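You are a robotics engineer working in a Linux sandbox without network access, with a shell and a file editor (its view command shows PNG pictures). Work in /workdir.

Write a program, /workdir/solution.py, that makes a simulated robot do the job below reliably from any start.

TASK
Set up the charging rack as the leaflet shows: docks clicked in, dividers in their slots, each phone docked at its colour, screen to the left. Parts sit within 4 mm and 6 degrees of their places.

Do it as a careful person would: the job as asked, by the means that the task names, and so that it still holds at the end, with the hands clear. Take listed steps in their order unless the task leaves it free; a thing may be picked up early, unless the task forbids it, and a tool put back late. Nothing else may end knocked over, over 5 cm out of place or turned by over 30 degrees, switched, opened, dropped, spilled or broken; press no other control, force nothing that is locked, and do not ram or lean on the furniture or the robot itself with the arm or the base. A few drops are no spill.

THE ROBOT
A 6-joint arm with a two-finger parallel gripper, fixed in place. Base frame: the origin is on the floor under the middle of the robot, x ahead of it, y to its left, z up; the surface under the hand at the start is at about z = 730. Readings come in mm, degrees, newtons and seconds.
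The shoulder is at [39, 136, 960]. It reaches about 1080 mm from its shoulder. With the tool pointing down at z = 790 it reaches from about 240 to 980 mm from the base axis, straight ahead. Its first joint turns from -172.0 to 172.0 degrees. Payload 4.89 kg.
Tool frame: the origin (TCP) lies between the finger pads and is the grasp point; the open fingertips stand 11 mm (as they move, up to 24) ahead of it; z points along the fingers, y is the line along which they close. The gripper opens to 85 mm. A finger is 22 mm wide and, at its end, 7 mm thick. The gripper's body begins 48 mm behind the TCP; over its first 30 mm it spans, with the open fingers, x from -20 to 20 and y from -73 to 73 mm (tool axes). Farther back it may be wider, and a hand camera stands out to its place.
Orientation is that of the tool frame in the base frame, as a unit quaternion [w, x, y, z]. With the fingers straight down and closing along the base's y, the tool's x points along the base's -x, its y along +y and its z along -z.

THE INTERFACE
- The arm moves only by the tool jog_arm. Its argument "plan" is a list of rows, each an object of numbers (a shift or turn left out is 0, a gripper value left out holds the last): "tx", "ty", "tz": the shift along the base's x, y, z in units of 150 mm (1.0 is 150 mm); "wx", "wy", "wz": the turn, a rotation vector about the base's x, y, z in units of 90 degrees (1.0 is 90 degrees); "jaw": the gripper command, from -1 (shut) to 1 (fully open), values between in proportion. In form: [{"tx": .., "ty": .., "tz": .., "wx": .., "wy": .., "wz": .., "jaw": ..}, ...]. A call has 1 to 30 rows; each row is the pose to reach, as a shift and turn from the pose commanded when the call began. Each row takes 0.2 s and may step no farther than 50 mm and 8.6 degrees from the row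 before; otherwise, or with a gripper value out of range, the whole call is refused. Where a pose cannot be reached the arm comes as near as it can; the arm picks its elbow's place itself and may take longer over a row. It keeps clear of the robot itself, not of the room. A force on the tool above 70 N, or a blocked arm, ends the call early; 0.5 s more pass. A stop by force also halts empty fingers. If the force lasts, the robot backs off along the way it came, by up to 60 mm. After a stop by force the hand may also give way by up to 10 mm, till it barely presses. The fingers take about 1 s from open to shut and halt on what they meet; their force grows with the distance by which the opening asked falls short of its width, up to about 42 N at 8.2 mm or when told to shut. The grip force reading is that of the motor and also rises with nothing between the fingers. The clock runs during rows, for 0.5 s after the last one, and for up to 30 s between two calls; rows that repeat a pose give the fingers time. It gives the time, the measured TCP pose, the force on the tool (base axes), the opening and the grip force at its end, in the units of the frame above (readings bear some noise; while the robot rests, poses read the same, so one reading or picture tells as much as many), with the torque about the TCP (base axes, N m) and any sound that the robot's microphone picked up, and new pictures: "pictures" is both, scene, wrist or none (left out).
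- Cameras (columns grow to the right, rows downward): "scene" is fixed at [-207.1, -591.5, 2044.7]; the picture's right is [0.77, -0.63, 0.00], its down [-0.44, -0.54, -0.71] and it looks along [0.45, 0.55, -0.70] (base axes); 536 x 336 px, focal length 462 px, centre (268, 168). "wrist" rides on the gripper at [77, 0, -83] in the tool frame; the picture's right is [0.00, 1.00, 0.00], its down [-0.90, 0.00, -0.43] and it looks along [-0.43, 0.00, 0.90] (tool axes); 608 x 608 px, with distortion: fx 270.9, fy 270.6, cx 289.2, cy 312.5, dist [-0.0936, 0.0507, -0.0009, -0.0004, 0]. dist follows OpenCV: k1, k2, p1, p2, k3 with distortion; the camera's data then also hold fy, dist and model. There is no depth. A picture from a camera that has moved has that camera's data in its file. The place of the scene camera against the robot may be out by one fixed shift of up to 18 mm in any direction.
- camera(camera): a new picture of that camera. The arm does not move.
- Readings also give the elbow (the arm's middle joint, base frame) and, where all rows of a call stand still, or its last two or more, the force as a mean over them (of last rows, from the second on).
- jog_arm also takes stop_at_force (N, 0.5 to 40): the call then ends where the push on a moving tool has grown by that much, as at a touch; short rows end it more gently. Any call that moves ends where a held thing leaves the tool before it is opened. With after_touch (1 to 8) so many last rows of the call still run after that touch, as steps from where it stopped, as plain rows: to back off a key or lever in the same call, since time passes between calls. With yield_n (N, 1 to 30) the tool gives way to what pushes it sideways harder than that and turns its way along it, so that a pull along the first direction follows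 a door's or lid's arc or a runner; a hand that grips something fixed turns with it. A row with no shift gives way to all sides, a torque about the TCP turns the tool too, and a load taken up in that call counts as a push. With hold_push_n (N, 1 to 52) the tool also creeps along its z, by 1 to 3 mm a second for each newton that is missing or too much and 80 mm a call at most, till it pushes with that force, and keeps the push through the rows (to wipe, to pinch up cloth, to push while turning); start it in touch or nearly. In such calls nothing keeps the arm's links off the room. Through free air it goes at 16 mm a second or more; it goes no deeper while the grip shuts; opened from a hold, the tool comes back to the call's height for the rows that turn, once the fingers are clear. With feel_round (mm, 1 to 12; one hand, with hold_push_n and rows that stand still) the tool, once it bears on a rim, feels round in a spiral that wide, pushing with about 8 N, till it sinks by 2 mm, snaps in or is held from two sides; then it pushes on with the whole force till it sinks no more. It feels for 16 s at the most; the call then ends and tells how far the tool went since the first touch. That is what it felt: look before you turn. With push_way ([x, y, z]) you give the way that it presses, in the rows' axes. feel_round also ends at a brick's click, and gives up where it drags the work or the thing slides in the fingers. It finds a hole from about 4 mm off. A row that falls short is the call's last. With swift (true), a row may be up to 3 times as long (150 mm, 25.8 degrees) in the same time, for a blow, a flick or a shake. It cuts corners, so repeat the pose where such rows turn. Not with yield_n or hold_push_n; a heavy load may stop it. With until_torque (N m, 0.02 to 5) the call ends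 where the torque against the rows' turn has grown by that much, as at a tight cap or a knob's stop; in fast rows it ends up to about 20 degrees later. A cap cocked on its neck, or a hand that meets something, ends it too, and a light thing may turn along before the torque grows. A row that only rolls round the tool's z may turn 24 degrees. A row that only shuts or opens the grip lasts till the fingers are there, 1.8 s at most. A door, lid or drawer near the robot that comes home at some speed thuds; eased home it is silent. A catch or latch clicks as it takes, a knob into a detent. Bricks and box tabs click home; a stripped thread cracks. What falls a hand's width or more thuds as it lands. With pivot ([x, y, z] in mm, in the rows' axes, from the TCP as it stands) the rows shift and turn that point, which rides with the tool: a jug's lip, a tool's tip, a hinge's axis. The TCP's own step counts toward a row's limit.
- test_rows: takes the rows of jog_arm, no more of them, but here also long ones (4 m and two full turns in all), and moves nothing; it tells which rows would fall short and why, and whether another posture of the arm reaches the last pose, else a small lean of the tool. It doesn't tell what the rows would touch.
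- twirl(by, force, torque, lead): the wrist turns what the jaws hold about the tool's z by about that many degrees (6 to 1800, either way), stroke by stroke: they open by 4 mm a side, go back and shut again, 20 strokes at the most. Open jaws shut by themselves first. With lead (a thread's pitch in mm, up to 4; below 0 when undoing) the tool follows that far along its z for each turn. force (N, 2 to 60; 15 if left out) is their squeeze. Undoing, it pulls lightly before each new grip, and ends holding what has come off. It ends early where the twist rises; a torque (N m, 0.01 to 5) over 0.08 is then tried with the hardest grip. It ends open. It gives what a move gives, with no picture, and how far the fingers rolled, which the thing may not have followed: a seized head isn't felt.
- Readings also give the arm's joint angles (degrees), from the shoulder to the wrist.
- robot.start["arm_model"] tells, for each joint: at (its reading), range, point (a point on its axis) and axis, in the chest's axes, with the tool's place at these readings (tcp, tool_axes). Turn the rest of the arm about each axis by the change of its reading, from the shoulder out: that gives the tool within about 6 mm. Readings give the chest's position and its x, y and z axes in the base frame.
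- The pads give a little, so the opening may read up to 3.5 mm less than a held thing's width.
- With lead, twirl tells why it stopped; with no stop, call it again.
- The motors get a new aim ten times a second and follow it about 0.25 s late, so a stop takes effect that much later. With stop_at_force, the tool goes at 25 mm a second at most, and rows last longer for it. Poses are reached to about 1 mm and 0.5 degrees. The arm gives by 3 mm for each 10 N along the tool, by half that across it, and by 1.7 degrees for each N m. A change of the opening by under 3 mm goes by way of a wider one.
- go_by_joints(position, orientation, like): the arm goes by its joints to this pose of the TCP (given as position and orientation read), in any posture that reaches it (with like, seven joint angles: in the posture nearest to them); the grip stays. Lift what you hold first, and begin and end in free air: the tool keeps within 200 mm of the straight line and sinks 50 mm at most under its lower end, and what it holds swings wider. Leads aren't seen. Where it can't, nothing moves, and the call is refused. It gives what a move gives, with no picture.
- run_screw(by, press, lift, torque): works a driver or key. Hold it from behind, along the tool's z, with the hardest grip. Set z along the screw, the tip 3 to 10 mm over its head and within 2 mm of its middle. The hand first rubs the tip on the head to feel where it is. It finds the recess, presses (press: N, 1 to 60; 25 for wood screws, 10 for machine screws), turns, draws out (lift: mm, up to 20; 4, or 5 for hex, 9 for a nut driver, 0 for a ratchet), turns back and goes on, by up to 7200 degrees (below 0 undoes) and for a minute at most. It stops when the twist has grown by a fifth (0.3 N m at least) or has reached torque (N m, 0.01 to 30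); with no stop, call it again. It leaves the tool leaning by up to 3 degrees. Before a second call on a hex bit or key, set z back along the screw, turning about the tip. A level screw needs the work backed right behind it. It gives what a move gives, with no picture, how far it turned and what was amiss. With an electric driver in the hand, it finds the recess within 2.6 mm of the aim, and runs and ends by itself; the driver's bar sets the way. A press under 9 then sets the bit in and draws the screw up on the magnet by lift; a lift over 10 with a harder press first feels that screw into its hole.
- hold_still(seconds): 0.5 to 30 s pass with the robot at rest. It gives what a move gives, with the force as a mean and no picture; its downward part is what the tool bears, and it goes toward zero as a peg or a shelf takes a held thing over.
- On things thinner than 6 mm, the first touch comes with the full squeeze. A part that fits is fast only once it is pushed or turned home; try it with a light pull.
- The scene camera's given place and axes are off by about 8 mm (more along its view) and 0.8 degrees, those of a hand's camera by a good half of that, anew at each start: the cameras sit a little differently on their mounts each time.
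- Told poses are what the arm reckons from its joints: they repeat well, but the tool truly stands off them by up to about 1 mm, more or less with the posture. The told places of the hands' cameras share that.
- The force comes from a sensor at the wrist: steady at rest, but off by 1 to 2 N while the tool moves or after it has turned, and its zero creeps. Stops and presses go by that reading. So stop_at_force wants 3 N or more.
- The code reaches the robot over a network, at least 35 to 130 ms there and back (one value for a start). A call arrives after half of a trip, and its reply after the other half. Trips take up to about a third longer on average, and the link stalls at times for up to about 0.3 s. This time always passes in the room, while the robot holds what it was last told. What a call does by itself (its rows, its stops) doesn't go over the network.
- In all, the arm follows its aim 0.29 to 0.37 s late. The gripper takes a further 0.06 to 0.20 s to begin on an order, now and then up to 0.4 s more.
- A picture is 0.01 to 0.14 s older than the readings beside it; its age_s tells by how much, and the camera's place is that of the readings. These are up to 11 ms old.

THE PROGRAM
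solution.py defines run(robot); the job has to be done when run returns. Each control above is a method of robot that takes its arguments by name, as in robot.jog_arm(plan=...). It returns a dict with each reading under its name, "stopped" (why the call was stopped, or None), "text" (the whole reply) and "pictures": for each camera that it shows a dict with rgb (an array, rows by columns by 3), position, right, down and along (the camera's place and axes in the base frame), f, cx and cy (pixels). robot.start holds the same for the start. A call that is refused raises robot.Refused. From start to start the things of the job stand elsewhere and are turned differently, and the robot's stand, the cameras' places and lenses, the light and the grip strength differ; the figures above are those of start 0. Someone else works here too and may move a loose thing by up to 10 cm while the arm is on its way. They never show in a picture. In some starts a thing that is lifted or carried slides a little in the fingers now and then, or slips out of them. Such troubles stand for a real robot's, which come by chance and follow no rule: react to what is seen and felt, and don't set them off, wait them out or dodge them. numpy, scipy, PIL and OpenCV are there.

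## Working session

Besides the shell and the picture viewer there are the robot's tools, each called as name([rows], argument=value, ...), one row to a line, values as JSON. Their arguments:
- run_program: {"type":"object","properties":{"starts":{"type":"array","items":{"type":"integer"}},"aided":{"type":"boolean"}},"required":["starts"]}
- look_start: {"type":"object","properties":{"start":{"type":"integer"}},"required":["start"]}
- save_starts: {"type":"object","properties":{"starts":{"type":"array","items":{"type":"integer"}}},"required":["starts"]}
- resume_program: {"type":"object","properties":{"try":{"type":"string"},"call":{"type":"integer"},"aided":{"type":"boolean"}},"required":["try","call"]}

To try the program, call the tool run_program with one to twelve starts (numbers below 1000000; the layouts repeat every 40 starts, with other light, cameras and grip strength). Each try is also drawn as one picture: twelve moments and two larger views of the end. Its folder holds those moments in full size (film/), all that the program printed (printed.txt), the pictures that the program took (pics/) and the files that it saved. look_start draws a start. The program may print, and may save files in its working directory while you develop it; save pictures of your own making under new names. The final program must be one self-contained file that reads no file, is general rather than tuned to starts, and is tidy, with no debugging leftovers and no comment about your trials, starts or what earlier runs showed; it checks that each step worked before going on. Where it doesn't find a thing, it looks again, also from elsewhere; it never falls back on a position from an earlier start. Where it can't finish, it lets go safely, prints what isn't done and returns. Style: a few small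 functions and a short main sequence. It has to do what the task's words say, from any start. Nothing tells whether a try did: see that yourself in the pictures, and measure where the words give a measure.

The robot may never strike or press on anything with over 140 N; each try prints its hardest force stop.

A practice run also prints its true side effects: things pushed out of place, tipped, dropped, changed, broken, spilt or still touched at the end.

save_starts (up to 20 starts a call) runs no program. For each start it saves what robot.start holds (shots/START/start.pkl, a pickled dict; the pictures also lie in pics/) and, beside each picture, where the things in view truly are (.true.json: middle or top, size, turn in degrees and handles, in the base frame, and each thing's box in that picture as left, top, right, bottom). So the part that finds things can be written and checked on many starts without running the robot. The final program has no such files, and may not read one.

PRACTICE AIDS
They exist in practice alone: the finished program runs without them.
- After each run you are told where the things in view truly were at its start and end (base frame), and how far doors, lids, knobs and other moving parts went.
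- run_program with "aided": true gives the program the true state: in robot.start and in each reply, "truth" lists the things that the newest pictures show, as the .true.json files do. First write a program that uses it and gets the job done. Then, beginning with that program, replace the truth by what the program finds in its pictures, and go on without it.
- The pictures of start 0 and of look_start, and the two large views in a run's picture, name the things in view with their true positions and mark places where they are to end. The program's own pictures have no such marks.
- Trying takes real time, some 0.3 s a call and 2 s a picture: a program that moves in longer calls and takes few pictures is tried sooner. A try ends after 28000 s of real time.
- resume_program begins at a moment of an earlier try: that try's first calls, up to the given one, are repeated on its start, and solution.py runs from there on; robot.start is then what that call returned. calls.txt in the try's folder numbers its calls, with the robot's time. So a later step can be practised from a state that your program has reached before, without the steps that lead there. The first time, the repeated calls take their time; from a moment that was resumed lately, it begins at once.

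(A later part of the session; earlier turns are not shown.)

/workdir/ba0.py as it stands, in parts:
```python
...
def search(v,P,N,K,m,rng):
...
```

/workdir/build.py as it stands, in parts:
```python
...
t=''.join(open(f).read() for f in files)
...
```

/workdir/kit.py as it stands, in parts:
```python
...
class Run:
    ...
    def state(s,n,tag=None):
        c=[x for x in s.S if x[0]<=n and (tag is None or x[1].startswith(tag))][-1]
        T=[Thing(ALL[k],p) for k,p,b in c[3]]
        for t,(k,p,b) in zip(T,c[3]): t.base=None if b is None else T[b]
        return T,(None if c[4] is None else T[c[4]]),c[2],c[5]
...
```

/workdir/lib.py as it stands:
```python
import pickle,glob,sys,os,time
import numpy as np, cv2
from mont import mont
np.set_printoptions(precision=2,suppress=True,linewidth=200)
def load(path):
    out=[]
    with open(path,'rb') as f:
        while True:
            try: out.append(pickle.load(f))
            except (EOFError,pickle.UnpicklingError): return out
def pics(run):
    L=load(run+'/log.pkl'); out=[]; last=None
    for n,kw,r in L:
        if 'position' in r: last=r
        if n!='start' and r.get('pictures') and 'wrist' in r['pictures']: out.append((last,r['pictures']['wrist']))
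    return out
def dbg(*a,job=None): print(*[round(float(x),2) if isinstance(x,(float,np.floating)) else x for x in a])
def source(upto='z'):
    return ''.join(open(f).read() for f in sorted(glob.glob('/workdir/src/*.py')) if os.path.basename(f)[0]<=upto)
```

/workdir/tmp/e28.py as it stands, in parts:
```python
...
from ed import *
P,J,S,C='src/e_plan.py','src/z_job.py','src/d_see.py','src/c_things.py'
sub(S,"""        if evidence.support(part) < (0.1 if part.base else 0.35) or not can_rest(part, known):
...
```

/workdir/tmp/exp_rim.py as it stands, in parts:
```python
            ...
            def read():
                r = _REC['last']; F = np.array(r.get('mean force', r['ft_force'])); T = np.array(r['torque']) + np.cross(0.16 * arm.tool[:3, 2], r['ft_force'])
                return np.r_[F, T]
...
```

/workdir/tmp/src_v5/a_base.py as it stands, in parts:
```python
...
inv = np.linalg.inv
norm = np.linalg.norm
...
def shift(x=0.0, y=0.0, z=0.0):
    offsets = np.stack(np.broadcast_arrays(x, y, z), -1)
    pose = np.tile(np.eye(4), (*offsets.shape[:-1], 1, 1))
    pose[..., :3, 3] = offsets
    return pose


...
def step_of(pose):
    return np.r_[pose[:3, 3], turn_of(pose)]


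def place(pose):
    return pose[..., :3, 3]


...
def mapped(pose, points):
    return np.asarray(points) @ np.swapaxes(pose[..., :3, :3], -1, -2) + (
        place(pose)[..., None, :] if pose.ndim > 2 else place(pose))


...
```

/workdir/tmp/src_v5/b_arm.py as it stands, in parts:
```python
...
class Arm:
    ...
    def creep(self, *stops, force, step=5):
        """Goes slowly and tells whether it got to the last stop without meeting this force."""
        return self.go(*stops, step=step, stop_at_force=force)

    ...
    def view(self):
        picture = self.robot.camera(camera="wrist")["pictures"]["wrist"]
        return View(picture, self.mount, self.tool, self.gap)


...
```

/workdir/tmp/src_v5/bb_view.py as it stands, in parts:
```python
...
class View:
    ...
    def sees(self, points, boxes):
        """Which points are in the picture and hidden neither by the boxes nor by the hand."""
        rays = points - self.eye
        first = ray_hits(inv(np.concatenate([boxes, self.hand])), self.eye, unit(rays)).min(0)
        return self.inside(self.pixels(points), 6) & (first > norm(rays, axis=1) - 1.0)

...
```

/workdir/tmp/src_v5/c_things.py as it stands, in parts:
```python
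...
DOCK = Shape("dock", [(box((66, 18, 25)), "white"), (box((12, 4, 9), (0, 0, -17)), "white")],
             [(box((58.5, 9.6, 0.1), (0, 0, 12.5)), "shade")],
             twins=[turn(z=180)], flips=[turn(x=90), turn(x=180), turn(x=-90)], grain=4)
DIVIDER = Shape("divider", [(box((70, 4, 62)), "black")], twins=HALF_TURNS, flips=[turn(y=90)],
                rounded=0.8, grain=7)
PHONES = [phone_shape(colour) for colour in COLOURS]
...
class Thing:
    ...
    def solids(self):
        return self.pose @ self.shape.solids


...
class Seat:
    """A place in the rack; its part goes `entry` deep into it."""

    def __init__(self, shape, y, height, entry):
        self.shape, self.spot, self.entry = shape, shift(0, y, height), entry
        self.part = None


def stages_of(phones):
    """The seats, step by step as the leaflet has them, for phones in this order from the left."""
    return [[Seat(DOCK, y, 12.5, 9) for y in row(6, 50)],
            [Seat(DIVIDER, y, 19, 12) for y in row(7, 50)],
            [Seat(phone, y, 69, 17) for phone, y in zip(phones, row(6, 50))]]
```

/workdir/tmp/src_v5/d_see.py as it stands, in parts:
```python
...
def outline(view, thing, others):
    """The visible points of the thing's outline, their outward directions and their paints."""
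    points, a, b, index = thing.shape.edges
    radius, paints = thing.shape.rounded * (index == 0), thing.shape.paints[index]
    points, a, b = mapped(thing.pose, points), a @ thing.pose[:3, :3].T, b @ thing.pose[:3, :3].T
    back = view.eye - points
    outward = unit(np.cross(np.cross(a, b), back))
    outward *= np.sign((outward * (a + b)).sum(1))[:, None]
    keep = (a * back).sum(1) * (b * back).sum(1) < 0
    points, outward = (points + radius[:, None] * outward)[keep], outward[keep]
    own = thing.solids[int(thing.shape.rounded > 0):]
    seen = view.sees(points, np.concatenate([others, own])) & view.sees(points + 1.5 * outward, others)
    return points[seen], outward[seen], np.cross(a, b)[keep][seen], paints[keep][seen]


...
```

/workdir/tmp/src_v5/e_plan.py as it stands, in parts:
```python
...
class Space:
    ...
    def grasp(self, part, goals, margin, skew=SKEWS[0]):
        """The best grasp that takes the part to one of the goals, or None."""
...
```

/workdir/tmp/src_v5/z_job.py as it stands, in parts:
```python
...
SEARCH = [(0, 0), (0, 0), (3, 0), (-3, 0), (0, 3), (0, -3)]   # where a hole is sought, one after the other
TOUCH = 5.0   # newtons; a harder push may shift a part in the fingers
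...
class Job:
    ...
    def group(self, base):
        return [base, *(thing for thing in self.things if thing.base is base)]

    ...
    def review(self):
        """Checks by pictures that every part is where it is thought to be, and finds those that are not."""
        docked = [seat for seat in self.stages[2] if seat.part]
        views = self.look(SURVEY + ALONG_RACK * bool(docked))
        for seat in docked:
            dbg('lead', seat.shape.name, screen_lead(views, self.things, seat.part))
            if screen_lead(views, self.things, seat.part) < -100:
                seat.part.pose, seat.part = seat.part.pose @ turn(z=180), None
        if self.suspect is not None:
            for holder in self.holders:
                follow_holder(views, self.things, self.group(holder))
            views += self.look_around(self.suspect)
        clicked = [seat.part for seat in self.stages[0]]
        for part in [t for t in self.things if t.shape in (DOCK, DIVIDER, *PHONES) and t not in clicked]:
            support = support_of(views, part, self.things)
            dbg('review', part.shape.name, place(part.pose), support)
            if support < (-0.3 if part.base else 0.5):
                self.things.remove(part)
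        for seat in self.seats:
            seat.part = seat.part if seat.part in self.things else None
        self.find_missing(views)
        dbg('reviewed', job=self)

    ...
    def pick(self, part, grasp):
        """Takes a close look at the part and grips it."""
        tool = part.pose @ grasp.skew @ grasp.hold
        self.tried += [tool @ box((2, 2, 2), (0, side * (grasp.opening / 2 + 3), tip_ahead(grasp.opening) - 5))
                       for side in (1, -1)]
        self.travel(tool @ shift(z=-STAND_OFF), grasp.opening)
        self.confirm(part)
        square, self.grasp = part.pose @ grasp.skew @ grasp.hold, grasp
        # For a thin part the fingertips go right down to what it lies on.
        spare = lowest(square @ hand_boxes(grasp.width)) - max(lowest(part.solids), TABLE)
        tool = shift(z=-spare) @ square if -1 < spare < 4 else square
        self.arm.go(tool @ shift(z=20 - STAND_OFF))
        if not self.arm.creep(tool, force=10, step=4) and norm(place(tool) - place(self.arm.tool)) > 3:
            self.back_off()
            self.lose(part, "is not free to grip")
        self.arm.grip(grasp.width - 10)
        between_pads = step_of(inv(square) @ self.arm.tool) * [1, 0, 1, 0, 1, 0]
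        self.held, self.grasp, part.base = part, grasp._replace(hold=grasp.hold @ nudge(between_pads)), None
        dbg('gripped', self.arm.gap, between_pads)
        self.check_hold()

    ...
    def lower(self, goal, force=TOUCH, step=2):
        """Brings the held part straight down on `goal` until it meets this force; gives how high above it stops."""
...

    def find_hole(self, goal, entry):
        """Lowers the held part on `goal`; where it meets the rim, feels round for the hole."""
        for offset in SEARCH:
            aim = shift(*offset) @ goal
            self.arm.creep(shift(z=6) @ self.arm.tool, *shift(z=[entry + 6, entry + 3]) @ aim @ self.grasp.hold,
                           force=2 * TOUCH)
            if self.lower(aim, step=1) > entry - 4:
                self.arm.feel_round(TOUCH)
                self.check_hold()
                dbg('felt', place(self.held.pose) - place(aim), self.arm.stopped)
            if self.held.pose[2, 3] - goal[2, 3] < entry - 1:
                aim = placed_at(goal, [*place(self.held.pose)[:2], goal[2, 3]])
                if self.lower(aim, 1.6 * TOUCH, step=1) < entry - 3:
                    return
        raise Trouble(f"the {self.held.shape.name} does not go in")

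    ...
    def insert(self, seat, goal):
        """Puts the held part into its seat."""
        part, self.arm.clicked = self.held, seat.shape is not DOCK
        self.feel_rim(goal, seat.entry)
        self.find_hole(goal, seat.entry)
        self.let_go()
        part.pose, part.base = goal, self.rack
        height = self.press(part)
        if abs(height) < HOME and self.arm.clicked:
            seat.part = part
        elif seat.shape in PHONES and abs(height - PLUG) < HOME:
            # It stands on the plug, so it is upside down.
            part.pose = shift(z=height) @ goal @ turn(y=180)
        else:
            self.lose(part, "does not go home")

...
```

```bash
cd /workdir; timeout 300 ./py tmp/g4.py 2>&1 | sed -n 1,24p | cut -c1-200; grep -n "TROUBLE\|EMUL\|grasp\|loose" runs/022_start89/debug.txt | cut -c1-220 | sed -n 1,60p
```

```text
  -0.68   -588 cos 0.32 [ 0.06  0.12 -0.25] share 0.33
  0.00      0 cos -0.40  share 0.00
  0.29     41 cos -0.35  share 0.00
  0.00      0 cos -0.66  share 0.00
  0.00      0 cos -0.75  share 0.00
  0.00      0 cos -0.23  share 0.00
  -0.24   -119 cos 0.27 [ 0.05  0.13 -0.58] share 0.40
all -0.47408143809746794 -665.4809915468649 0.3163265306122449
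0.23183391003460208 [577.07 426.92 772.16 -50.61   0.97  -0.13]
  0.00      0 cos -0.97  share 0.00
  -0.00     -0 cos -0.98 [ 0.11  0.14 -0.24] share 0.06
  0.31    263 cos -0.90 [ 0.09  0.12 -0.45] share 0.13
  -0.03    -59 cos -0.82 [0.09 0.14 0.02] share 0.03
  0.09     55 cos -0.58 [ 0.09  0.13 -0.32] share 0.10
  0.25    580 cos -0.97 [ 0.1   0.13 -0.5 ] share 0.28
  -0.03   -101 cos -0.80 [ 0.09  0.13 -0.26] share 0.19
  0.70   1646 cos -0.64 [ 0.1   0.13 -0.69] share 0.52
  0.23    425 cos -0.45 [ 0.09  0.12 -0.43] share 0.33
all 0.21971050341633247 2808.9200387374585 0.22945205479452055
[[581.0, 496.0, 734.0], [601.0, 408.0, 760.0], [737.0, 828.0, 805.0], [821.0, 408.0, 805.0], [833.0, -16.0, 734.0], [661.0, 652.0, 734.0], [613.0, 664.0, 745.0], [581.0, 140.0, 734.0], [633.0, 224.0, 
14:[27 t=62.9 cpu=32] loose dock [4100. 3535. 3530.]
23:[27 t=62.9 cpu=39] loose dock [1941. 1935. 1655.  793.  751.  682.]
25:[27 t=62.9 cpu=40] grasp dock [706.48 491.7  751.34] True 18.0 34.0 [-0.    0.   15.91] [-19.49   0.     0.  ] [ 0.13  0.03 -0.04]
28:[30 t=87.4 cpu=41] TROUBLE the dock has moved
58:[49 t=125.8 cpu=66] loose dock [8698. 8439. 7999. 7026. 6459. 5179.]
60:[49 t=125.8 cpu=68] grasp dock [700.94 477.21 738.87] False 66.0 82.0 [ 0.    9.61 -0.  ] [72.02  0.    0.  ] [-0.  0. -0.]
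66:[59 t=175.2 cpu=69] grasp dock [399.99 318.06 739.  ] True 66.0 82.0 [ 0.   11.74 11.74] [ -0. -45.  -0.] [90.14 44.96 -0.04]
75:[77 t=222.3 cpu=71] grasp dock [711.93 152.62 753.85] True 18.0 34.0 [-5.28  0.   17.21] [-28.93  -7.11 -11.29] [ 0.13 15.03 -0.04]
80:[87 t=245.1 cpu=72] EMULATED DROP dock 0.61 [599.7 286.1 839.8]
81:[89 t=249.8 cpu=72] TROUBLE the dock is not in the fingers
111:[108 t=287.2 cpu=103] loose dock [9526. 9224. 8229. 6962. 6716. 6565.]
113:[108 t=287.2 cpu=107] grasp dock [604.39 304.72 760.48] False 34.0 50.0 [ -2.5  -17.38  -4.5 ] [-55.02  -0.     0.  ] [ 0.  0. -0.]
119:[119 t=339.5 cpu=108] grasp dock [400.38 318.1  739.  ] True 66.0 82.0 [ -0.   -11.32  10.99] [ 90. -50.  -0.] [90.14 39.96 -0.03]
128:[137 t=388.2 cpu=111] grasp dock [673.27 363.96 760.3 ] True 18.0 34.0 [-0.    0.   15.91] [-1.8   0.    0.01] [ 0.13  0.03 -0.04]
138:[156 t=433.9 cpu=113] grasp dock [672.08 314.22 759.44] True 18.0 34.0 [-0.    0.   15.91] [-1.78  0.    0.01] [ 0.13  0.03 -0.04]
147:[174 t=474.8 cpu=115] grasp dock [670.09 264.38 759.86] True 18.0 34.0 [-0.    0.   15.91] [-1.85  0.    0.01] [ 0.13  0.03 -0.04]
152:[184 t=492.9 cpu=116] EMULATED DROP dock 0.09 [662.1 261.8 817.2]
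153:[186 t=497.6 cpu=116] TROUBLE the dock is not in the fingers
175:[205 t=538.2 cpu=152] loose dock [11262. 11240.  8363.  1760.]
177:[205 t=538.2 cpu=152] grasp dock [660.98 260.6  769.74] True 18.0 34.0 [ 0.   -0.   14.41] [-1.7  -0.17 -0.73] [ 0.13  0.03 -0.04]
186:[223 t=604.7 cpu=154] grasp dock [668.76 213.92 759.59] True 18.0 34.0 [-0.    0.   15.91] [-1.72  0.01  0.01] [ 0.13  0.03 -0.04]
209:[252 t=664.6 cpu=166] grasp divider [574.6   20.92 765.84] True 4.0 20.0 [ 0.   -0.   34.38] [-99.4  -0.   -0. ] [ 0.13  0.03 -0.04]
218:[270 t=721.6 cpu=168] grasp divider [605.86  15.32 765.81] True 4.0 20.0 [ 0.   -0.   34.38] [-99.38  -0.    -0.  ] [ 0.13  0.03 -0.04]
223:[280 t=743.6 cpu=169] EMULATED DROP divider 0.67 [594.4 318.2 885.4]
224:[282 t=748.2 cpu=169] TROUBLE the divider is not in the fingers
246:[301 t=787.5 cpu=194] loose divider [16314. 16112. 16054.  7842.  7421.   387.]
248:[301 t=787.5 cpu=197] grasp divider [649.2  265.62 753.19] True 70.0 85.0 [ 0.   15.73 29.75] [ 53.4 -50.    0. ] [90.14 39.96 -0.03]
269:[334 t=973.8 cpu=199] TROUBLE the divider does not go home
286:[353 t=1015.5 cpu=244] loose divider [184.]
290:[361 t=1061.8 cpu=279] loose divider [187. 172.  75.]
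292:[361 t=1061.8 cpu=287] grasp divider [637.71  10.71 765.7 ] True 4.0 20.0 [ 0.   -0.   34.38] [-99.36   0.    -0.  ] [ 0.13  0.03 -0.04]
302:[380 t=1144.1 cpu=289] TROUBLE the divider does not go home
321:[399 t=1183.2 cpu=334] loose divider [2990. 2864.  368.]
325:[399 t=1183.2 cpu=360] loose divider [2990. 2864.  368.]
331:[407 t=1229.2 cpu=388] loose divider [3936. 3294. 3043. 2763.  458.]
337:[407 t=1229.2 cpu=416] loose divider [3936. 3294. 3043. 2763.  458.]
341:[415 t=1275.7 cpu=456] loose divider [561. 102.  88.]
343:[415 t=1275.7 cpu=484] loose divider [561.]
349:[421 t=1318.2 cpu=521] loose divider [4462. 4083. 3776. 3316.  554.]
354:[429 t=1365.8 cpu=572] loose divider [4060. 3431. 3395.  565.]
359:[435 t=1409.8 cpu=633] loose divider [3728. 3528. 3322.  778.]
361:[435 t=1409.8 cpu=640] grasp divider [669.08   5.15 765.6 ] True 4.0 20.0 [ 0.   -0.   34.38] [-99.52   0.    -0.01] [ 0.13  0.03 -0.04]
370:[453 t=1485.9 cpu=642] TROUBLE the divider does not go home
386:[472 t=1526.1 cpu=692] loose divider [514.]
388:[472 t=1526.1 cpu=721] loose divider [514.]
390:[472 t=1526.1 cpu=752] loose divider [514.]
397:[480 t=1572.5 cpu=788] loose divider [4017. 3801. 3620. 3129.  551.  209.]
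403:[480 t=1572.5 cpu=811] loose divider [4017. 3801. 3620. 3129.  551.]
409:[480 t=1572.5 cpu=833] loose divider [4017. 3801. 3620. 3129.  551.]
413:[488 t=1618.4 cpu=861] loose divider [3607. 3230.  747.]
417:[488 t=1618.4 cpu=888] loose divider [3607. 3230.  747.]
422:[494 t=1661.2 cpu=934] loose divider [4130. 4120. 3282.  713.]
427:[494 t=1661.2 cpu=980] loose divider [4130. 4120. 3282.  713.]
433:[502 t=1709.4 cpu=1034] loose divider [4983. 4804. 4793. 3951.  734.]
439:[502 t=1709.4 cpu=1081] loose divider [4983. 4804. 4793. 3951.  734.]
443:[508 t=1752.9 cpu=1126] loose divider [4399. 3630. 1005.]
447:[508 t=1752.9 cpu=1175] loose divider [4399. 3630. 1005.]
449:[508 t=1752.9 cpu=1181] grasp divider [701.11   0.07 765.56] True 4.0 20.0 [ 0.   -0.   34.38] [-99.27   0.01  -0.02] [ 0.13  0.03 -0.04]
459:[527 t=1830.6 cpu=1183] TROUBLE the divider does not go home
476:[546 t=1870.4 cpu=1227] loose divider [694. 138.  99.]
```

```bash
cd /workdir; cat > tmp/s2.py <<'E'
import glob,re,collections,numpy as np
D=collections.defaultdict(list)
for f in sorted(glob.glob('runs/01[4-9]_*/debug.txt')+glob.glob('runs/02*_*/debug.txt')):
    L=open(f).read().splitlines(); kind=None
    for i,l in enumerate(L):
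        m=re.search(r'\] grasp (?:\w+ )?(dock|divider|phone) \[.*?\] (True|False) ([\d.]+)',l)
        if m: kind=m.group(1); w=float(m.group(3))
        m=re.search(r'\] lowered 8.0 \[(.*?)\]',l)
        if m and i+1<len(L) and 'pressed' in L[i+1]:
            s=np.array(m.group(1).split(),float)
            j=i+1
            while j+1<len(L) and 'pressed' in L[j+1]: j+=1
            h=float(L[j].split()[-2]); ok='TROUBLE' not in L[j+1] if j+1<len(L) else True
            D[kind].append((abs(s[2]) if abs(s[2])>abs(s[0]) else abs(s[0]),h,ok,w,f.split('/')[1],l.split()[0]))
for k,v in D.items():
    a=np.array([x[0] for x in v if x[2]]); print(k,len(v),np.percentile(a,[0,5,50,90,95,99,100]).round(1))
    print('   top ok',[(round(x[0],1),x[3],x[4],x[5]) for x in sorted(v,reverse=True) if x[2]][:8])
    print('   bad',[(round(x[0],1),x[1],x[3],x[4],x[5]) for x in v if not x[2]])
E
./py tmp/s2.py; sed -n 248,269p runs/022_start89/debug.txt | cut -c1-200
```

```text
dock 322 [0.  0.5 0.8 1.  1.1 1.2 5.1]
   top ok [(np.float64(5.1), 18.0, '019_start49', '[53'), (np.float64(4.4), 18.0, '020_start66', '[113'), (np.float64(1.5), 66.0, '020_start83', '[78'), (np.float64(1.2), 18.0, '021_start69', '[182'), (np.float64(1.2), 66.0, '015_start271', '[76'), (np.float64(1.2), 18.0, '014_start201', '[68'), (np.float64(1.2), 18.0, '015_start271', '[126'), (np.float64(1.2), 18.0, '020_start66', '[145')]
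   bad [(np.float64(6.8), -7.82, 18.0, '015_start206', '[195'), (np.float64(1.6), -0.42, 66.0, '015_start206', '[231'), (np.float64(0.7), -0.71, 18.0, '015_start271', '[143')]
divider 326 [0.5 0.8 1.1 1.3 1.4 1.5 2.5]
   top ok [(np.float64(2.5), 70.0, '022_start101', '[390'), (np.float64(1.6), 4.0, '017_start76', '[244'), (np.float64(1.5), 70.0, '020_start84', '[307'), (np.float64(1.5), 4.0, '021_start72', '[239'), (np.float64(1.5), 4.0, '020_start62', '[294'), (np.float64(1.5), 4.0, '022_start57', '[319'), (np.float64(1.4), 4.0, '017_start76', '[162'), (np.float64(1.4), 4.0, '015_start265', '[238')]
   bad [(np.float64(0.8), -0.46, 4.0, '015_start179', '[357'), (np.float64(0.9), 6.65, 4.0, '015_start179', '[383'), (np.float64(1.2), -0.92, 4.0, '015_start201', '[326'), (np.float64(8.9), -2.87, 70.0, '017_start47', '[276'), (np.float64(9.6), -11.12, 4.0, '022_start51', '[297'), (np.float64(7.8), -11.52, 70.0, '022_start89', '[328'), (np.float64(2.6), -10.72, 4.0, '022_start89', '[374'), (np.float64(4.4), -11.52, 4.0, '022_start89', '[447'), (np.float64(4.5), -10.92, 4.0, '022_start89', '[521'), (np.float64(8.5), -11.42, 4.0, '022_start89', '[595'), (np.float64(6.3), 6.28, 4.0, '022_start89', '[668'), (np.float64(9.2), -10.82, 70.0, '022_start89', '[789')]
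phone 244 [ 0.   0.   0.3  9.8  9.9 10.1 10.3]
   top ok [(np.float64(10.3), 58.0, '014_start219', '[350'), (np.float64(10.2), 9.0, '022_start93', '[482'), (np.float64(10.1), 9.0, '014_start201', '[296'), (np.float64(10.1), 9.0, '017_start48', '[268'), (np.float64(10.1), 9.0, '014_start206', '[336'), (np.float64(10.1), 9.0, '021_start68', '[417'), (np.float64(10.1), 9.0, '020_start84', '[381'), (np.float64(10.1), 9.0, '014_start277', '[343')]
   bad [(np.float64(9.3), -11.34, 58.0, '015_start242', '[466'), (np.float64(7.0), -10.85, 58.0, '019_start54', '[435')]
[301 t=787.5 cpu=197] grasp divider [649.2  265.62 753.19] True 70.0 85.0 [ 0.   15.73 29.75] [ 53.4 -50.    0. ] [90.14 39.96 -0.03]
[303 t=810.7 cpu=198] before pick divider [649.2  265.62 753.19  35.15 106.27 106.27]
[303 t=810.7 cpu=198] at pick divider [649.24 264.99 753.04  34.99 106.4  106.4 ] 0.69 0.97
[306 t=816.7 cpu=198] gripped 70.0 [ 0.5   0.    0.24  0.    0.08 -0.  ]
[307 t=820.1 cpu=198] lifted 89.77 0.3 1.0
[309 t=831.7 cpu=198] lowered 5.0 [-0.86 -0.18 -0.95 -0.39  0.1  -0.  ] True
[311 t=837.2 cpu=198] lowered 5.0 [-0.73 -0.36 11.78  0.04 -0.13  0.08] True
[312 t=854.5 cpu=198] felt [-2.75 -2.19 11.61] 
[314 t=861.0 cpu=198] lowered 5.0 [ 0.74  0.55 11.73 -0.14 -0.11 -0.35] True
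[315 t=878.2 cpu=198] felt [ 0.4  -0.18  9.93] 
[316 t=882.9 cpu=198] lowered 8.0 [-0.12 -0.67 10.05 -0.21  0.39  0.32] True
[318 t=888.5 cpu=199] lowered 5.0 [ 0.68  0.01 10.54  0.19  0.02  0.03] True
[319 t=905.7 cpu=199] felt [-3.58  0.78  9.59] 
[320 t=908.1 cpu=199] lowered 8.0 [-0.25  0.29  9.55 -0.21  0.07 -0.08] True
[322 t=914.2 cpu=199] lowered 5.0 [ 0.33  0.06  9.61  0.3   0.07 -0.08] True
[323 t=931.4 cpu=199] felt [-3.97 -3.32  9.93] 
[324 t=934.7 cpu=199] lowered 8.0 [ 0.71 -0.36  9.88 -0.32  0.02  0.03] True
[326 t=940.6 cpu=199] lowered 5.0 [-0.38 -0.62  9.86  0.12  0.04 -0.15] True
[327 t=957.9 cpu=199] felt [-3.13  1.64  8.11] 
[328 t=960.0 cpu=199] lowered 8.0 [-0.29 -0.4   7.78 -0.32 -0.34 -0.02] True
[333 t=972.4 cpu=199] pressed 10 -11.52 True
[334 t=973.8 cpu=199] TROUBLE the divider does not go home
```

```bash
cd /workdir; for x in "015_start242 466" "019_start54 435" "017_start47 276" "022_start51 297"; do set -- $x; echo == $x; n=$(grep -n "^\[$2 " runs/$1/debug.txt | head -1 | cut -d: -f1); s=$(head -$n runs/$1/debug.txt | grep -n "\] grasp" | tail -1 | cut -d: -f1); sed -n "$s,$((n+2))p" runs/$1/debug.txt | cut -c1-190; done; echo; grep -h "\] grasp" runs/01[4-9]*/debug.txt runs/02*/debug.txt | grep -E "True (58|70|66)\.0" | awk '{for(i=1;i<=NF;i++) if($i=="True") print $(i+1)}' | sort | uniq -c
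```

```text
== 015_start242 466
[452 t=1309.6 cpu=295] grasp blue phone [572.26 278.91 734.27] True 58.0 74.0 [ 0.   18.08 69.08] [ 93.53 -44.82   0.63] [-89.82  44.97  -0.03]
[455 t=1342.7 cpu=295] before pick blue phone [ 572.26  278.91  734.27    2.98 -125.15 -125.51]
[455 t=1342.7 cpu=295] at pick blue phone [ 571.99  277.62  734.01    3.52 -124.89 -125.25] 0.54 0.64
[458 t=1349.5 cpu=295] gripped 58.1 [ 0.24  0.    0.25 -0.    0.06  0.  ]
[462 t=1369.4 cpu=296] lowered 5.0 [ 0.35 -0.22 -8.49 -0.24 -0.06  0.37] True
[462 t=1369.4 cpu=296] INJECT blue phone [ 0.59 -0.64] 3.0
[464 t=1375.5 cpu=296] lowered 5.0 [-0.14  1.4  15.42  0.02  0.16 -0.16] True
[465 t=1381.2 cpu=296] felt 3.0 [-0.19 -0.24  9.68] stopped in row 2: it sank and bears again, or is held from two sides; the commanded pose is now the measured one
[466 t=1384.0 cpu=296] lowered 8.0 [ 0.09  1.04  9.32  0.02 -0.08  0.11] True
[470 t=1395.0 cpu=296] pressed 10 -11.34 True
[471 t=1396.6 cpu=296] TROUBLE the blue phone does not go home
== 019_start54 435
[422 t=1144.5 cpu=192] grasp blue phone [400.2  271.11 734.5 ] True 58.0 74.0 [ 0.   15.81 58.58] [135. -55.  -0.] [-90.    34.94  -0.01]
[425 t=1152.9 cpu=193] before pick blue phone [ 400.2   271.11  734.5    41.77 -100.84 -100.84]
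[425 t=1152.9 cpu=193] at pick blue phone [ 399.98  270.89  734.38   41.75 -100.86 -100.86] 0.47 0.19
[428 t=1159.0 cpu=193] gripped 58.0 [ 0.15  0.   -0.14  0.    0.18 -0.  ]
[429 t=1162.5 cpu=193] lifted 89.99 2.03 1.0
[432 t=1179.1 cpu=193] lowered 5.0 [ 0.02 -0.26 -8.95 -0.05 -0.22  0.15] True
[434 t=1186.8 cpu=193] lowered 5.0 [ 0.12  1.17  7.2   0.3  -0.05 -0.41] True
[435 t=1189.5 cpu=193] lowered 8.0 [ 0.22  0.1   6.96 -0.29 -0.14  0.13] True
[439 t=1199.6 cpu=193] pressed 10 -10.85 True
[440 t=1200.9 cpu=193] TROUBLE the blue phone does not go home
== 017_start47 276
[249 t=741.2 cpu=130] grasp divider [409.33 281.79 731.85] True 70.0 85.0 [ 0.   18.6  31.74] [-82.13  30.     0.  ] [-90.2  -60.02   0.01]
[251 t=751.1 cpu=130] before pick divider [ 409.33  281.79  731.85    8.48 -123.2  -123.2 ]
[251 t=751.1 cpu=131] at pick divider [ 408.84  281.78  732.02    8.73 -123.07 -123.07] 0.79 0.72
[254 t=757.1 cpu=131] gripped 69.9 [ 0.1  -0.    0.66 -0.   -0.15 -0.  ]
[257 t=767.2 cpu=131] lowered 5.0 [-0.52 -0.29 43.26 -1.23 -0.44  0.26] True
[259 t=772.5 cpu=131] lowered 5.0 [ 0.36  0.23 12.62  0.    0.29  0.4 ] True
[260 t=789.8 cpu=131] felt [-0.16  0.71 12.35] 
[262 t=795.9 cpu=131] lowered 5.0 [ 0.25 -0.33 12.77 -0.51  0.12 -0.06] True
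[263 t=813.1 cpu=131] felt [-0.26  0.53 12.07] 
[265 t=818.7 cpu=131] lowered 5.0 [-0.03 -0.27 12.    0.07  0.24 -0.5 ] True
[266 t=836.0 cpu=131] felt [ 0.63 -0.31 11.95] 
[268 t=842.1 cpu=131] lowered 5.0 [-0.78  0.57 12.16  0.18  0.23 -0.03] True
[269 t=859.4 cpu=131] felt [ 0.9  -0.79 12.23] 
[271 t=864.5 cpu=131] lowered 5.0 [-0.52 -0.17 12.    0.07  0.34 -0.  ] True
[272 t=881.8 cpu=131] felt [-2.46  3.   11.11] 
[274 t=887.6 cpu=131] lowered 5.0 [-0.76 -0.02 11.33 -0.04  0.59 -0.05] True
[275 t=904.8 cpu=131] felt [-0.7   3.61  9.35] 
[276 t=907.0 cpu=131] lowered 8.0 [-1.18 -0.46  8.86 -0.15  0.42  0.14] True
[280 t=917.4 cpu=131] pressed 10 -2.87 True
[281 t=918.6 cpu=131] TROUBLE the divider does not go home
== 022_start51 297
[285 t=815.9 cpu=247] grasp divider [859.06  48.09 766.52] True 4.0 20.0 [ 0.   -0.   33.38] [-88.9    0.01   0.  ] [ 0.18  0.02 -0.11]
[288 t=850.5 cpu=248] before pick divider [859.06  48.09 766.52  -0.01   0.01  91.1 ]
[288 t=850.5 cpu=248] at pick divider [858.68  48.19 766.4   -0.02   0.    90.88] 0.66 0.92
[291 t=857.2 cpu=248] gripped 4.0 [-0.11  0.   -0.72  0.   -0.07  0.  ]
[292 t=860.8 cpu=248] lifted 0.24 1.04 -0.0
[294 t=868.0 cpu=248] lowered 5.0 [-2.53 -4.02 59.31 -1.14  0.84  0.16] True
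[296 t=877.5 cpu=248] lowered 5.0 [-0.61 -0.89 -8.49 -0.12 -0.2  -0.41] True
[297 t=879.9 cpu=248] lowered 8.0 [ 1.29 -0.11 -9.59 -0.11 -0.2   0.16] True
[302 t=891.3 cpu=249] pressed 10 -11.12 True
[303 t=892.9 cpu=249] TROUBLE the divider does not go home

     50 58.0
     44 66.0
     67 70.0
```

```bash
cd /workdir; grep -n "TROUBLE\|EMUL\|grasp\|gripped\|at pick" runs/022_start57/debug.txt | tail -42 | cut -c1-200; cat pv.py
```

```text
494:[583 t=1728.5 cpu=466] gripped 9.1 [ 0.27 -0.    0.32 -0.    0.07  0.  ]
500:[595 t=1765.0 cpu=469] grasp green phone [833.8  579.94 794.72] True 58.0 74.0 [ 0.    1.44 41.38] [27.9  15.    0.01] [-89.85  15.06  -0.06]
502:[598 t=1772.3 cpu=470] at pick green phone [834.64 579.73 794.49   0.01  -0.01 117.85] 0.74 0.81
503:[601 t=1778.8 cpu=470] gripped 58.1 [-0.22 -0.   -0.29 -0.    0.    0.  ]
505:[605 t=1789.6 cpu=471] EMULATED DROP phone 0.51 [834.7 353.  912.6]
506:[607 t=1794.6 cpu=471] TROUBLE the green phone is not in the fingers
532:[630 t=1845.7 cpu=515] grasp green phone [868.26 287.43 743.86] False 58.0 74.0 [  0.    20.49 -52.79] [-81.9    2.88 -16.51] [ 7.16  5.   -0.  ]
534:[633 t=1878.3 cpu=516] at pick green phone [868.25 287.25 744.09  89.95  19.15  -7.2 ] 0.51 0.57
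535:[636 t=1884.5 cpu=516] gripped 48.3 [ 0.14  0.   -1.11  0.    0.17 -0.  ]
536:[638 t=1889.3 cpu=516] TROUBLE the green phone is not in the fingers
562:[661 t=1941.5 cpu=570] grasp green phone [871.7  287.07 743.18] False 58.0 74.0 [  0.    17.72 -62.12] [102.67 -46.94  18.8 ] [118.89 -50.     0.  ]
564:[665 t=1983.4 cpu=571] at pick green phone [871.84 287.58 743.32  89.93  17.04  -9.3 ] 0.75 0.54
565:[668 t=1989.8 cpu=571] gripped 48.3 [ 0.79  0.   -0.77  0.    0.03  0.  ]
566:[670 t=1994.6 cpu=571] TROUBLE the green phone is not in the fingers
592:[694 t=2042.9 cpu=601] grasp green phone [867.39 281.1  743.69] False 58.0 74.0 [ 0.   18.08 69.08] [-94.75 -44.45 -20.78] [ 81.07 -45.    -0.  ]
594:[697 t=2069.1 cpu=602] at pick green phone [866.59 280.74 743.88  89.54  17.04 -12.5 ] 0.81 0.65
595:[700 t=2075.2 cpu=602] gripped 48.3 [-1.55  0.    0.97 -0.    0.08  0.  ]
596:[702 t=2080.0 cpu=602] TROUBLE the green phone is not in the fingers
622:[741 t=2174.6 cpu=651] grasp green phone [865.75 284.11 743.57] False 58.0 66.0 [ 0.   20.49 52.79] [89.53  5.36 20.17] [0.36 5.   0.  ]
624:[744 t=2203.5 cpu=652] at pick green phone [865.07 283.96 744.07  89.5   16.07 -15.72] 0.68 0.63
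625:[747 t=2209.6 cpu=652] gripped 48.6 [-0.71  0.   -2.   -0.    0.11 -0.  ]
626:[749 t=2214.2 cpu=652] TROUBLE the green phone is not in the fingers
657:[772 t=2263.5 cpu=709] grasp green phone [867.98 285.05 743.55] False 58.0 74.0 [ 0.   17.37 68.37] [-95.31 -44.27 -20.56] [ 80.43 -45.    -0.  ]
659:[775 t=2298.9 cpu=710] at pick green phone [867.49 284.69 743.66  89.48  16.41 -12.84] 0.81 0.65
660:[778 t=2304.9 cpu=710] gripped 48.3 [-1.46  0.    0.26 -0.   -0.16  0.  ]
661:[780 t=2309.9 cpu=710] TROUBLE the green phone is not in the fingers
688:[803 t=2360.8 cpu=750] grasp green phone [866.21 288.82 742.91] False 58.0 66.0 [ 0.   21.49 52.88] [88.77  4.71 20.4 ] [-0.32  5.    0.  ]
690:[806 t=2394.1 cpu=751] at pick green phone [865.18 288.49 743.47  88.94  15.67 -16.24] 0.73 0.64
691:[809 t=2400.1 cpu=751] gripped 48.3 [ 0.06  0.   -0.79 -0.   -0.17 -0.  ]
692:[811 t=2405.2 cpu=751] TROUBLE the green phone is not in the fingers
723:[834 t=2454.5 cpu=803] grasp green phone [868.52 289.69 743.1 ] False 58.0 74.0 [ 0.   17.37 68.37] [-95.99 -43.88 -20.63] [ 79.78 -45.    -0.  ]
725:[837 t=2489.7 cpu=804] at pick green phone [867.93 289.49 743.36  89.3   16.01 -13.39] 0.81 0.65
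726:[840 t=2495.9 cpu=804] gripped 48.3 [-1.11  0.    0.48 -0.   -0.01  0.  ]
727:[842 t=2500.5 cpu=804] TROUBLE the green phone is not in the fingers
754:[865 t=2552.2 cpu=847] grasp green phone [866.87 293.35 743.18] False 58.0 66.0 [ 0.   21.24 54.75] [-91.86  -9.88 -20.04] [ -0.13 -10.    -0.  ]
756:[868 t=2584.6 cpu=848] at pick green phone [866.45 292.9  742.94  89.31  15.5  -15.87] 0.79 0.58
757:[871 t=2590.5 cpu=848] gripped 48.6 [ 0.58 -0.   -2.91  0.    0.05  0.  ]
758:[873 t=2595.6 cpu=848] TROUBLE the green phone is not in the fingers
784:[896 t=2642.8 cpu=885] grasp green phone [869.16 294.21 743.04] False 58.0 66.0 [ 0.   19.59 67.43] [-95.63 -38.77 -21.03] [ 79.5 -40.   -0. ]
786:[899 t=2672.8 cpu=886] at pick green phone [868.67 293.81 743.06  88.88  16.26 -14.31] 0.81 0.65
787:[902 t=2678.9 cpu=886] gripped 48.3 [-1.92  0.    1.91  0.    0.42  0.  ]
788:[904 t=2683.6 cpu=886] TROUBLE the green phone is not in the fingers
from kit import *
# pv.py run n n n ... : pictures with the model's outline
R=Run(sys.argv[1]); ims=[]
for n in sys.argv[2:]:
    v=R.view(int(n.rstrip('r'))); T=R.state(int(n.rstrip('r')))[0]
    v.image=np.clip(255*(v.image/255)**0.7,0,255)
    im=draw(v,[] if n.endswith('r') else [t for t in T if t.shape is not LEAFLET],1.2,(60,60,520,440),T)
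    cv2.putText(im,n,(5,20),0,0.6,(0,255,255),2); ims.append(im)
mont(ims,min(3,len(ims)),'tmp/m.png')
```

```bash
cd /workdir; ./py pv.py 022_start57 633 665 697 633r 665r 697r; ./py - <<'E'
import os; os.environ['UPTO']='z'
from kit import *
np.set_printoptions(precision=1,suppress=True,linewidth=200)
R=Run('022_start57')
for n in range(633,639):
    nm,kw,rep=R.L[n]; print(n,nm,rep.get('position'),rep.get('finger_gap'),rep.get('grasp_force'),rep.get('ft_force'),rep.get('stopped'),rep.get('heard'))
for n in range(665,671):
    nm,kw,rep=R.L[n]; print(n,nm,rep.get('position'),rep.get('finger_gap'),rep.get('grasp_force'),rep.get('ft_force'),rep.get('stopped'),rep.get('heard'))
for n in range(697,703):
    nm,kw,rep=R.L[n]; print(n,nm,rep.get('position'),rep.get('finger_gap'),rep.get('grasp_force'),rep.get('ft_force'),rep.get('stopped'),rep.get('heard'))
T=R.state(633)[0]
ph=[t for t in T if t.shape.name.startswith('green')][0]
print(mapped(ph.pose,ph.shape.corners)); print([ (t.shape.name,step_of(t.pose)) for t in T if isinstance(t.shape,Holder)])
E
tail -30 runs/022_start57/printed.txt; ls runs/022_start57
```

```text
633 camera None None None None None None
634 jog_arm [865.7, 340.5, 801.3] 74.1 0.0 [-1.1, -0.7, 0.1] None None
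635 jog_arm [864.2, 339.4, 766.5] 74.1 0.0 [0.5, 0.0, 0.4] None None
636 jog_arm [863.7, 339.4, 767.3] 48.3 0.7 [0.2, 0.2, 3.3] None None
637 jog_arm [863.4, 339.3, 765.9] 74.5 0.1 [0.4, -0.3, 0.3] None None
638 jog_arm [867.6, 342.4, 820.8] 74.5 0.0 [-0.5, 0.4, -1.0] None None
665 camera None None None None None None
666 jog_arm [841.5, 365.7, 793.8] 74.5 0.0 [3.1, -2.4, -2.5] None None
667 jog_arm [848.4, 341.7, 769.6] 74.5 0.1 [0.6, 0.0, 0.0] None None
668 jog_arm [848.4, 342.0, 770.0] 48.3 0.1 [0.4, 0.5, 0.4] None None
669 jog_arm [848.4, 341.8, 768.9] 74.5 0.1 [0.0, 0.0, -0.6] None None
670 jog_arm [838.4, 378.0, 808.8] 74.5 0.0 [-0.7, -0.3, 0.3] None None
697 camera None None None None None None
698 jog_arm [865.9, 188.3, 786.7] 74.5 0.1 [-3.7, 2.4, 2.6] None None
699 jog_arm [862.3, 212.2, 762.4] 74.5 0.1 [0.3, 0.5, 0.1] None None
700 jog_arm [862.3, 212.0, 762.6] 48.3 0.3 [0.0, 0.6, 0.3] None None
701 jog_arm [862.3, 212.0, 762.6] 74.5 0.0 [-0.4, 1.1, -0.2] None None
702 jog_arm [868.4, 173.8, 800.8] 74.5 0.2 [0.1, -0.2, -0.4] None None
[[831.6 343.9 750.1]
 [847.3 222.9 746.1]
 [834.2 343.9 758.7]
 [849.9 223.  754.7]
 [886.6 351.5 733.5]
 [902.3 230.6 729.5]
 [889.2 351.6 742.1]
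 [904.9 230.7 738.1]]
[('phone holder', array([740.5, 529.8, 746.5,   0. ,  -0. , 117.7])), ('divider holder', array([740. , -66.6, 746.2,  -0. ,  -0. ,  94.7])), ('dock holder', array([811.6, 219.9, 746.2,   0. ,  -0. ,  -0.2]))]
Looking again: the dock is not in the fingers
Looking again: the dock is not in the fingers
Looking again: the dock is not in the fingers
Looking again: the dock is not in the fingers
Looking again: the dock has moved
Looking again: the divider is not in the fingers
Looking again: the divider is not in the fingers
Looking again: the divider is not in the fingers
Looking again: the green phone is not in the fingers
Looking again: the green phone is not in the fingers
Looking again: the green phone is not in the fingers
Looking again: the green phone is not in the fingers
Looking again: the green phone is not in the fingers
Looking again: the green phone is not in the fingers
Looking again: the green phone is not in the fingers
Looking again: the green phone is not in the fingers
Looking again: the green phone is not in the fingers
Looking again: the green phone is not in the fingers
Stopped because the green phone is not in the fingers. Not in the rack: 1 x green phone, 1 x yellow phone, 1 x white phone, 1 x purple phone
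calls.txt
debug.txt
film
film.png
log.pkl
pics
printed.txt
solution.py
state.pkl
```

View /workdir/tmp/m.png

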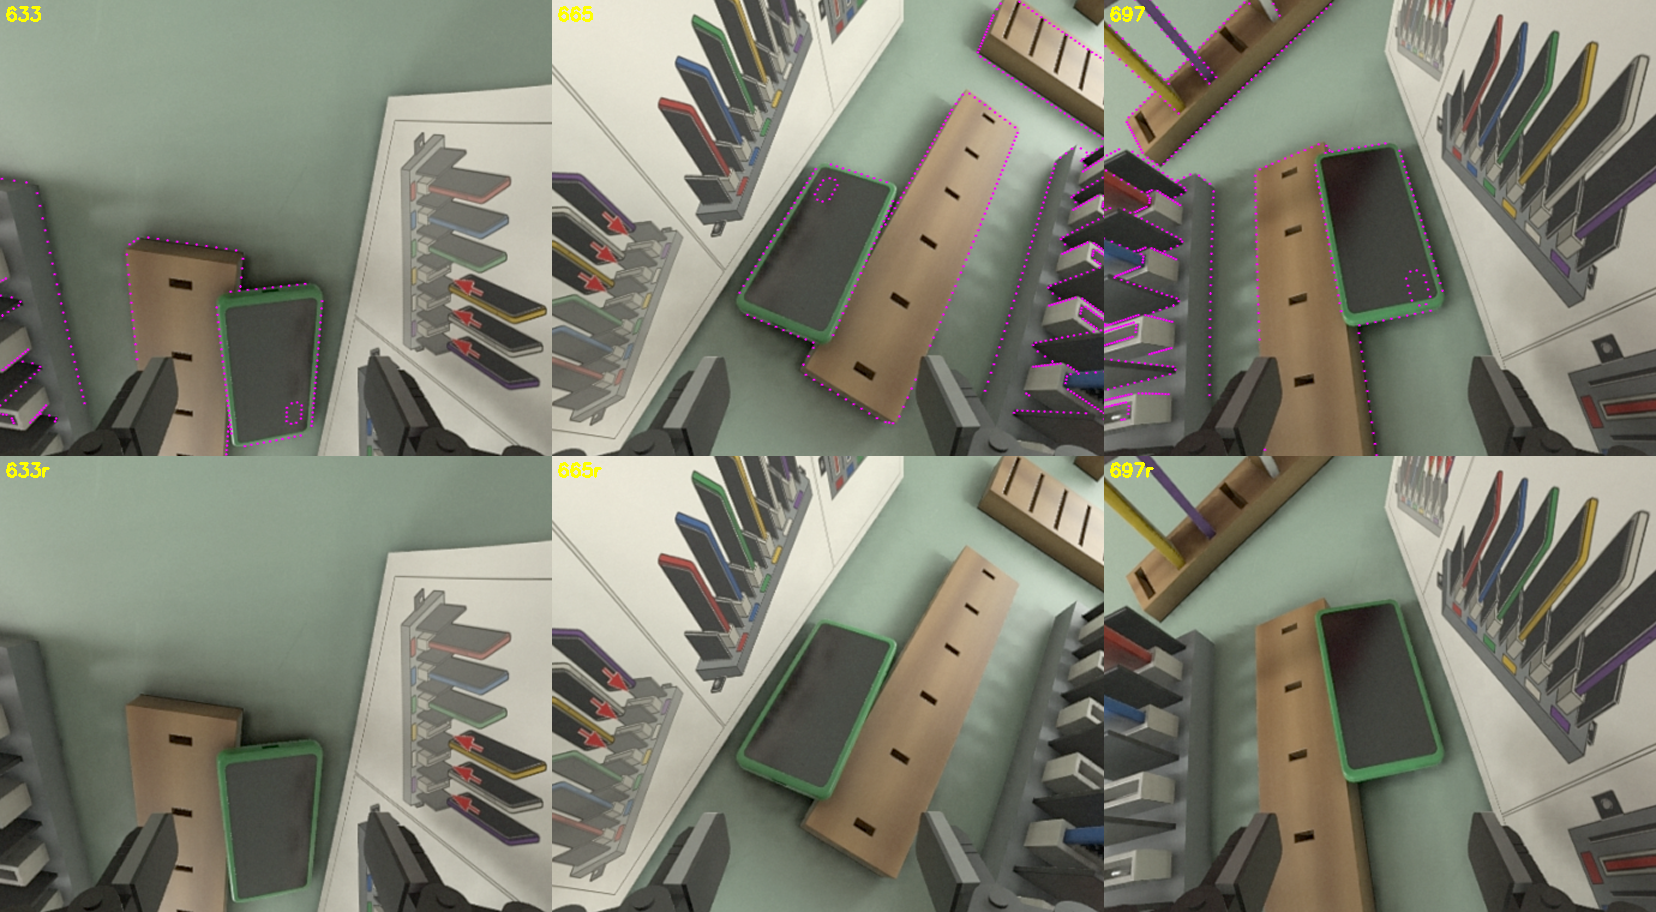

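```bash
cd /workdir; cat > tmp/e30.py <<'E'
from tmp.ed import *
J='src/z_job.py'
sub(J,'''        clicked = [seat.part for seat in self.stages[0]]
        for part in [t for t in self.things if t.shape in (DOCK, DIVIDER, *PHONES) and t not in clicked]:''',
'''        # Docks and dividers that were felt home stay there; in the rack's shade they are hard to make out.
        fast = [seat.part for seat in self.stages[0] + self.stages[1]]
        for part in [t for t in self.things if t.shape in (DOCK, DIVIDER, *PHONES) and t not in fast]:''')
sub(J,'''    def find_hole(self, goal, entry):
        """Lowers the held part on `goal`; where it meets the rim, feels round for the hole."""
        for offset in SEARCH:''','''    def find_hole(self, goal, entry, caught):
        """Lowers the held part on `goal`; where it meets the rim, feels round for the hole."""
        for offset in SEARCH:''')
sub(J,"if self.lower(aim, 1.6 * TOUCH, step=1) < entry - 3:","if self.lower(aim, 1.6 * TOUCH, step=1) < caught:")
sub(J,"self.find_hole(goal, seat.entry)","self.find_hole(goal, seat.entry, seat.caught)")
sub(J,'''        tool = part.pose @ grasp.skew @ grasp.hold
        self.tried +=''','''        tool = part.pose @ grasp.skew @ grasp.hold
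        deeper = 3 * (len(self.tried) > 2)   # where grips keep missing, the fingers go in further
        self.tried +=''')
sub(J,'''        if not self.arm.creep(tool, force=10, step=4) and norm(place(tool) - place(self.arm.tool)) > 3:
''','''        self.arm.creep(tool @ shift(z=deeper), force=10, step=4)
        if self.arm.stopped and place(inv(tool) @ self.arm.tool)[2] < -3:
''')
C='src/c_things.py'
sub(C,'''    """A place in the rack; its part goes `entry` deep into it."""

    def __init__(self, shape, y, height, entry):
        self.shape, self.spot, self.entry = shape, shift(0, y, height), entry
''','''    """A place in the rack. Its part meets the rim `entry` above it, and is safely in once lower than `caught`."""

    def __init__(self, shape, y, height, entry, caught):
        self.shape, self.spot, self.entry, self.caught = shape, shift(0, y, height), entry, caught
''')
sub(C,"Seat(DOCK, y, 12.5, 9)","Seat(DOCK, y, 12.5, 9, 6)")
sub(C,"Seat(DIVIDER, y, 19, 12)","Seat(DIVIDER, y, 19, 12, 4)")
sub(C,"Seat(phone, y, 69, 17)","Seat(phone, y, 69, 17, 13)")
S='src/d_see.py'
sub(S,'''    own = thing.solids[int(thing.shape.rounded > 0):]
    seen = view.sees(points, np.concatenate([others, own])) & view.sees(points + 1.5 * outward, others)
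''','''    seen = view.sees(points, thing.solids) | (radius[keep] > 0)
    seen &= view.sees(points, others) & view.sees(points + 1.5 * outward, others)
''')
E
./py tmp/e30.py; sed -n '/def pick/,/check_hold/p' src/z_job.py; grep -n "^\[6[23][0-9] " runs/022_start57/debug.txt | cut -c1-120 | tail -8; python build.py dev /workdir/runs/022_start57/log.pkl 661; grep -c "" runs/022_start57/calls.txt; sed -n 655,665p runs/022_start57/calls.txt | cut -c1-120
```

```text
    def pick(self, part, grasp):
        """Takes a close look at the part and grips it."""
        tool = part.pose @ grasp.skew @ grasp.hold
        deeper = 3 * (len(self.tried) > 2)   # where grips keep missing, the fingers go in further
        self.tried += [tool @ box((2, 2, 2), (0, side * (grasp.opening / 2 + 3), tip_ahead(grasp.opening) - 5))
                       for side in (1, -1)]
        self.travel(tool @ shift(z=-STAND_OFF), grasp.opening)
        self.confirm(part)
        square, self.grasp = part.pose @ grasp.skew @ grasp.hold, grasp
        # For a thin part the fingertips go right down to what it lies on.
        spare = lowest(square @ hand_boxes(grasp.width)) - max(lowest(part.solids), TABLE)
        tool = shift(z=-spare) @ square if -1 < spare < 4 else square
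        self.arm.go(tool @ shift(z=20 - STAND_OFF))
        self.arm.creep(tool @ shift(z=deeper), force=10, step=4)
        if self.arm.stopped and place(inv(tool) @ self.arm.tool)[2] < -3:
            self.back_off()
            self.lose(part, "is not free to grip")
        self.arm.grip(grasp.width - 10)
        between_pads = step_of(inv(square) @ self.arm.tool) * [1, 0, 1, 0, 1, 0]
        self.held, self.grasp, part.base = part, grasp._replace(hold=grasp.hold @ nudge(between_pads)), None
        dbg('gripped', self.arm.gap, between_pads)
        self.check_hold()
529:[630 t=1845.7 cpu=508] loose green phone [6257. 6217. 6085. 2434. 2433.]
530:[630 t=1845.7 cpu=508] flips [8756.34  453.78 8753.72  504.62]
531:[630 t=1845.7 cpu=508] reviewed
532:[630 t=1845.7 cpu=515] grasp green phone [868.26 287.43 743.86] False 58.0 74.0 [  0.    20.49 -52.79] [-81.9    2.8
533:[633 t=1878.3 cpu=516] before pick green phone [868.26 287.43 743.86  90.09  18.82  -7.31]
534:[633 t=1878.3 cpu=516] at pick green phone [868.25 287.25 744.09  89.95  19.15  -7.2 ] 0.51 0.57
535:[636 t=1884.5 cpu=516] gripped 48.3 [ 0.14  0.   -1.11  0.    0.17 -0.  ]
536:[638 t=1889.3 cpu=516] TROUBLE the green phone is not in the fingers
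1534 lines
928
655 1929.7 s camera
656 1934.0 s jog_arm
657 1934.0 s camera
658 1937.4 s jog_arm
659 1937.4 s camera
660 1941.5 s jog_arm
661 1941.5 s camera
662 1972.9 s jog_arm
663 1980.5 s jog_arm
664 1983.4 s jog_arm
665 1983.5 s camera
```

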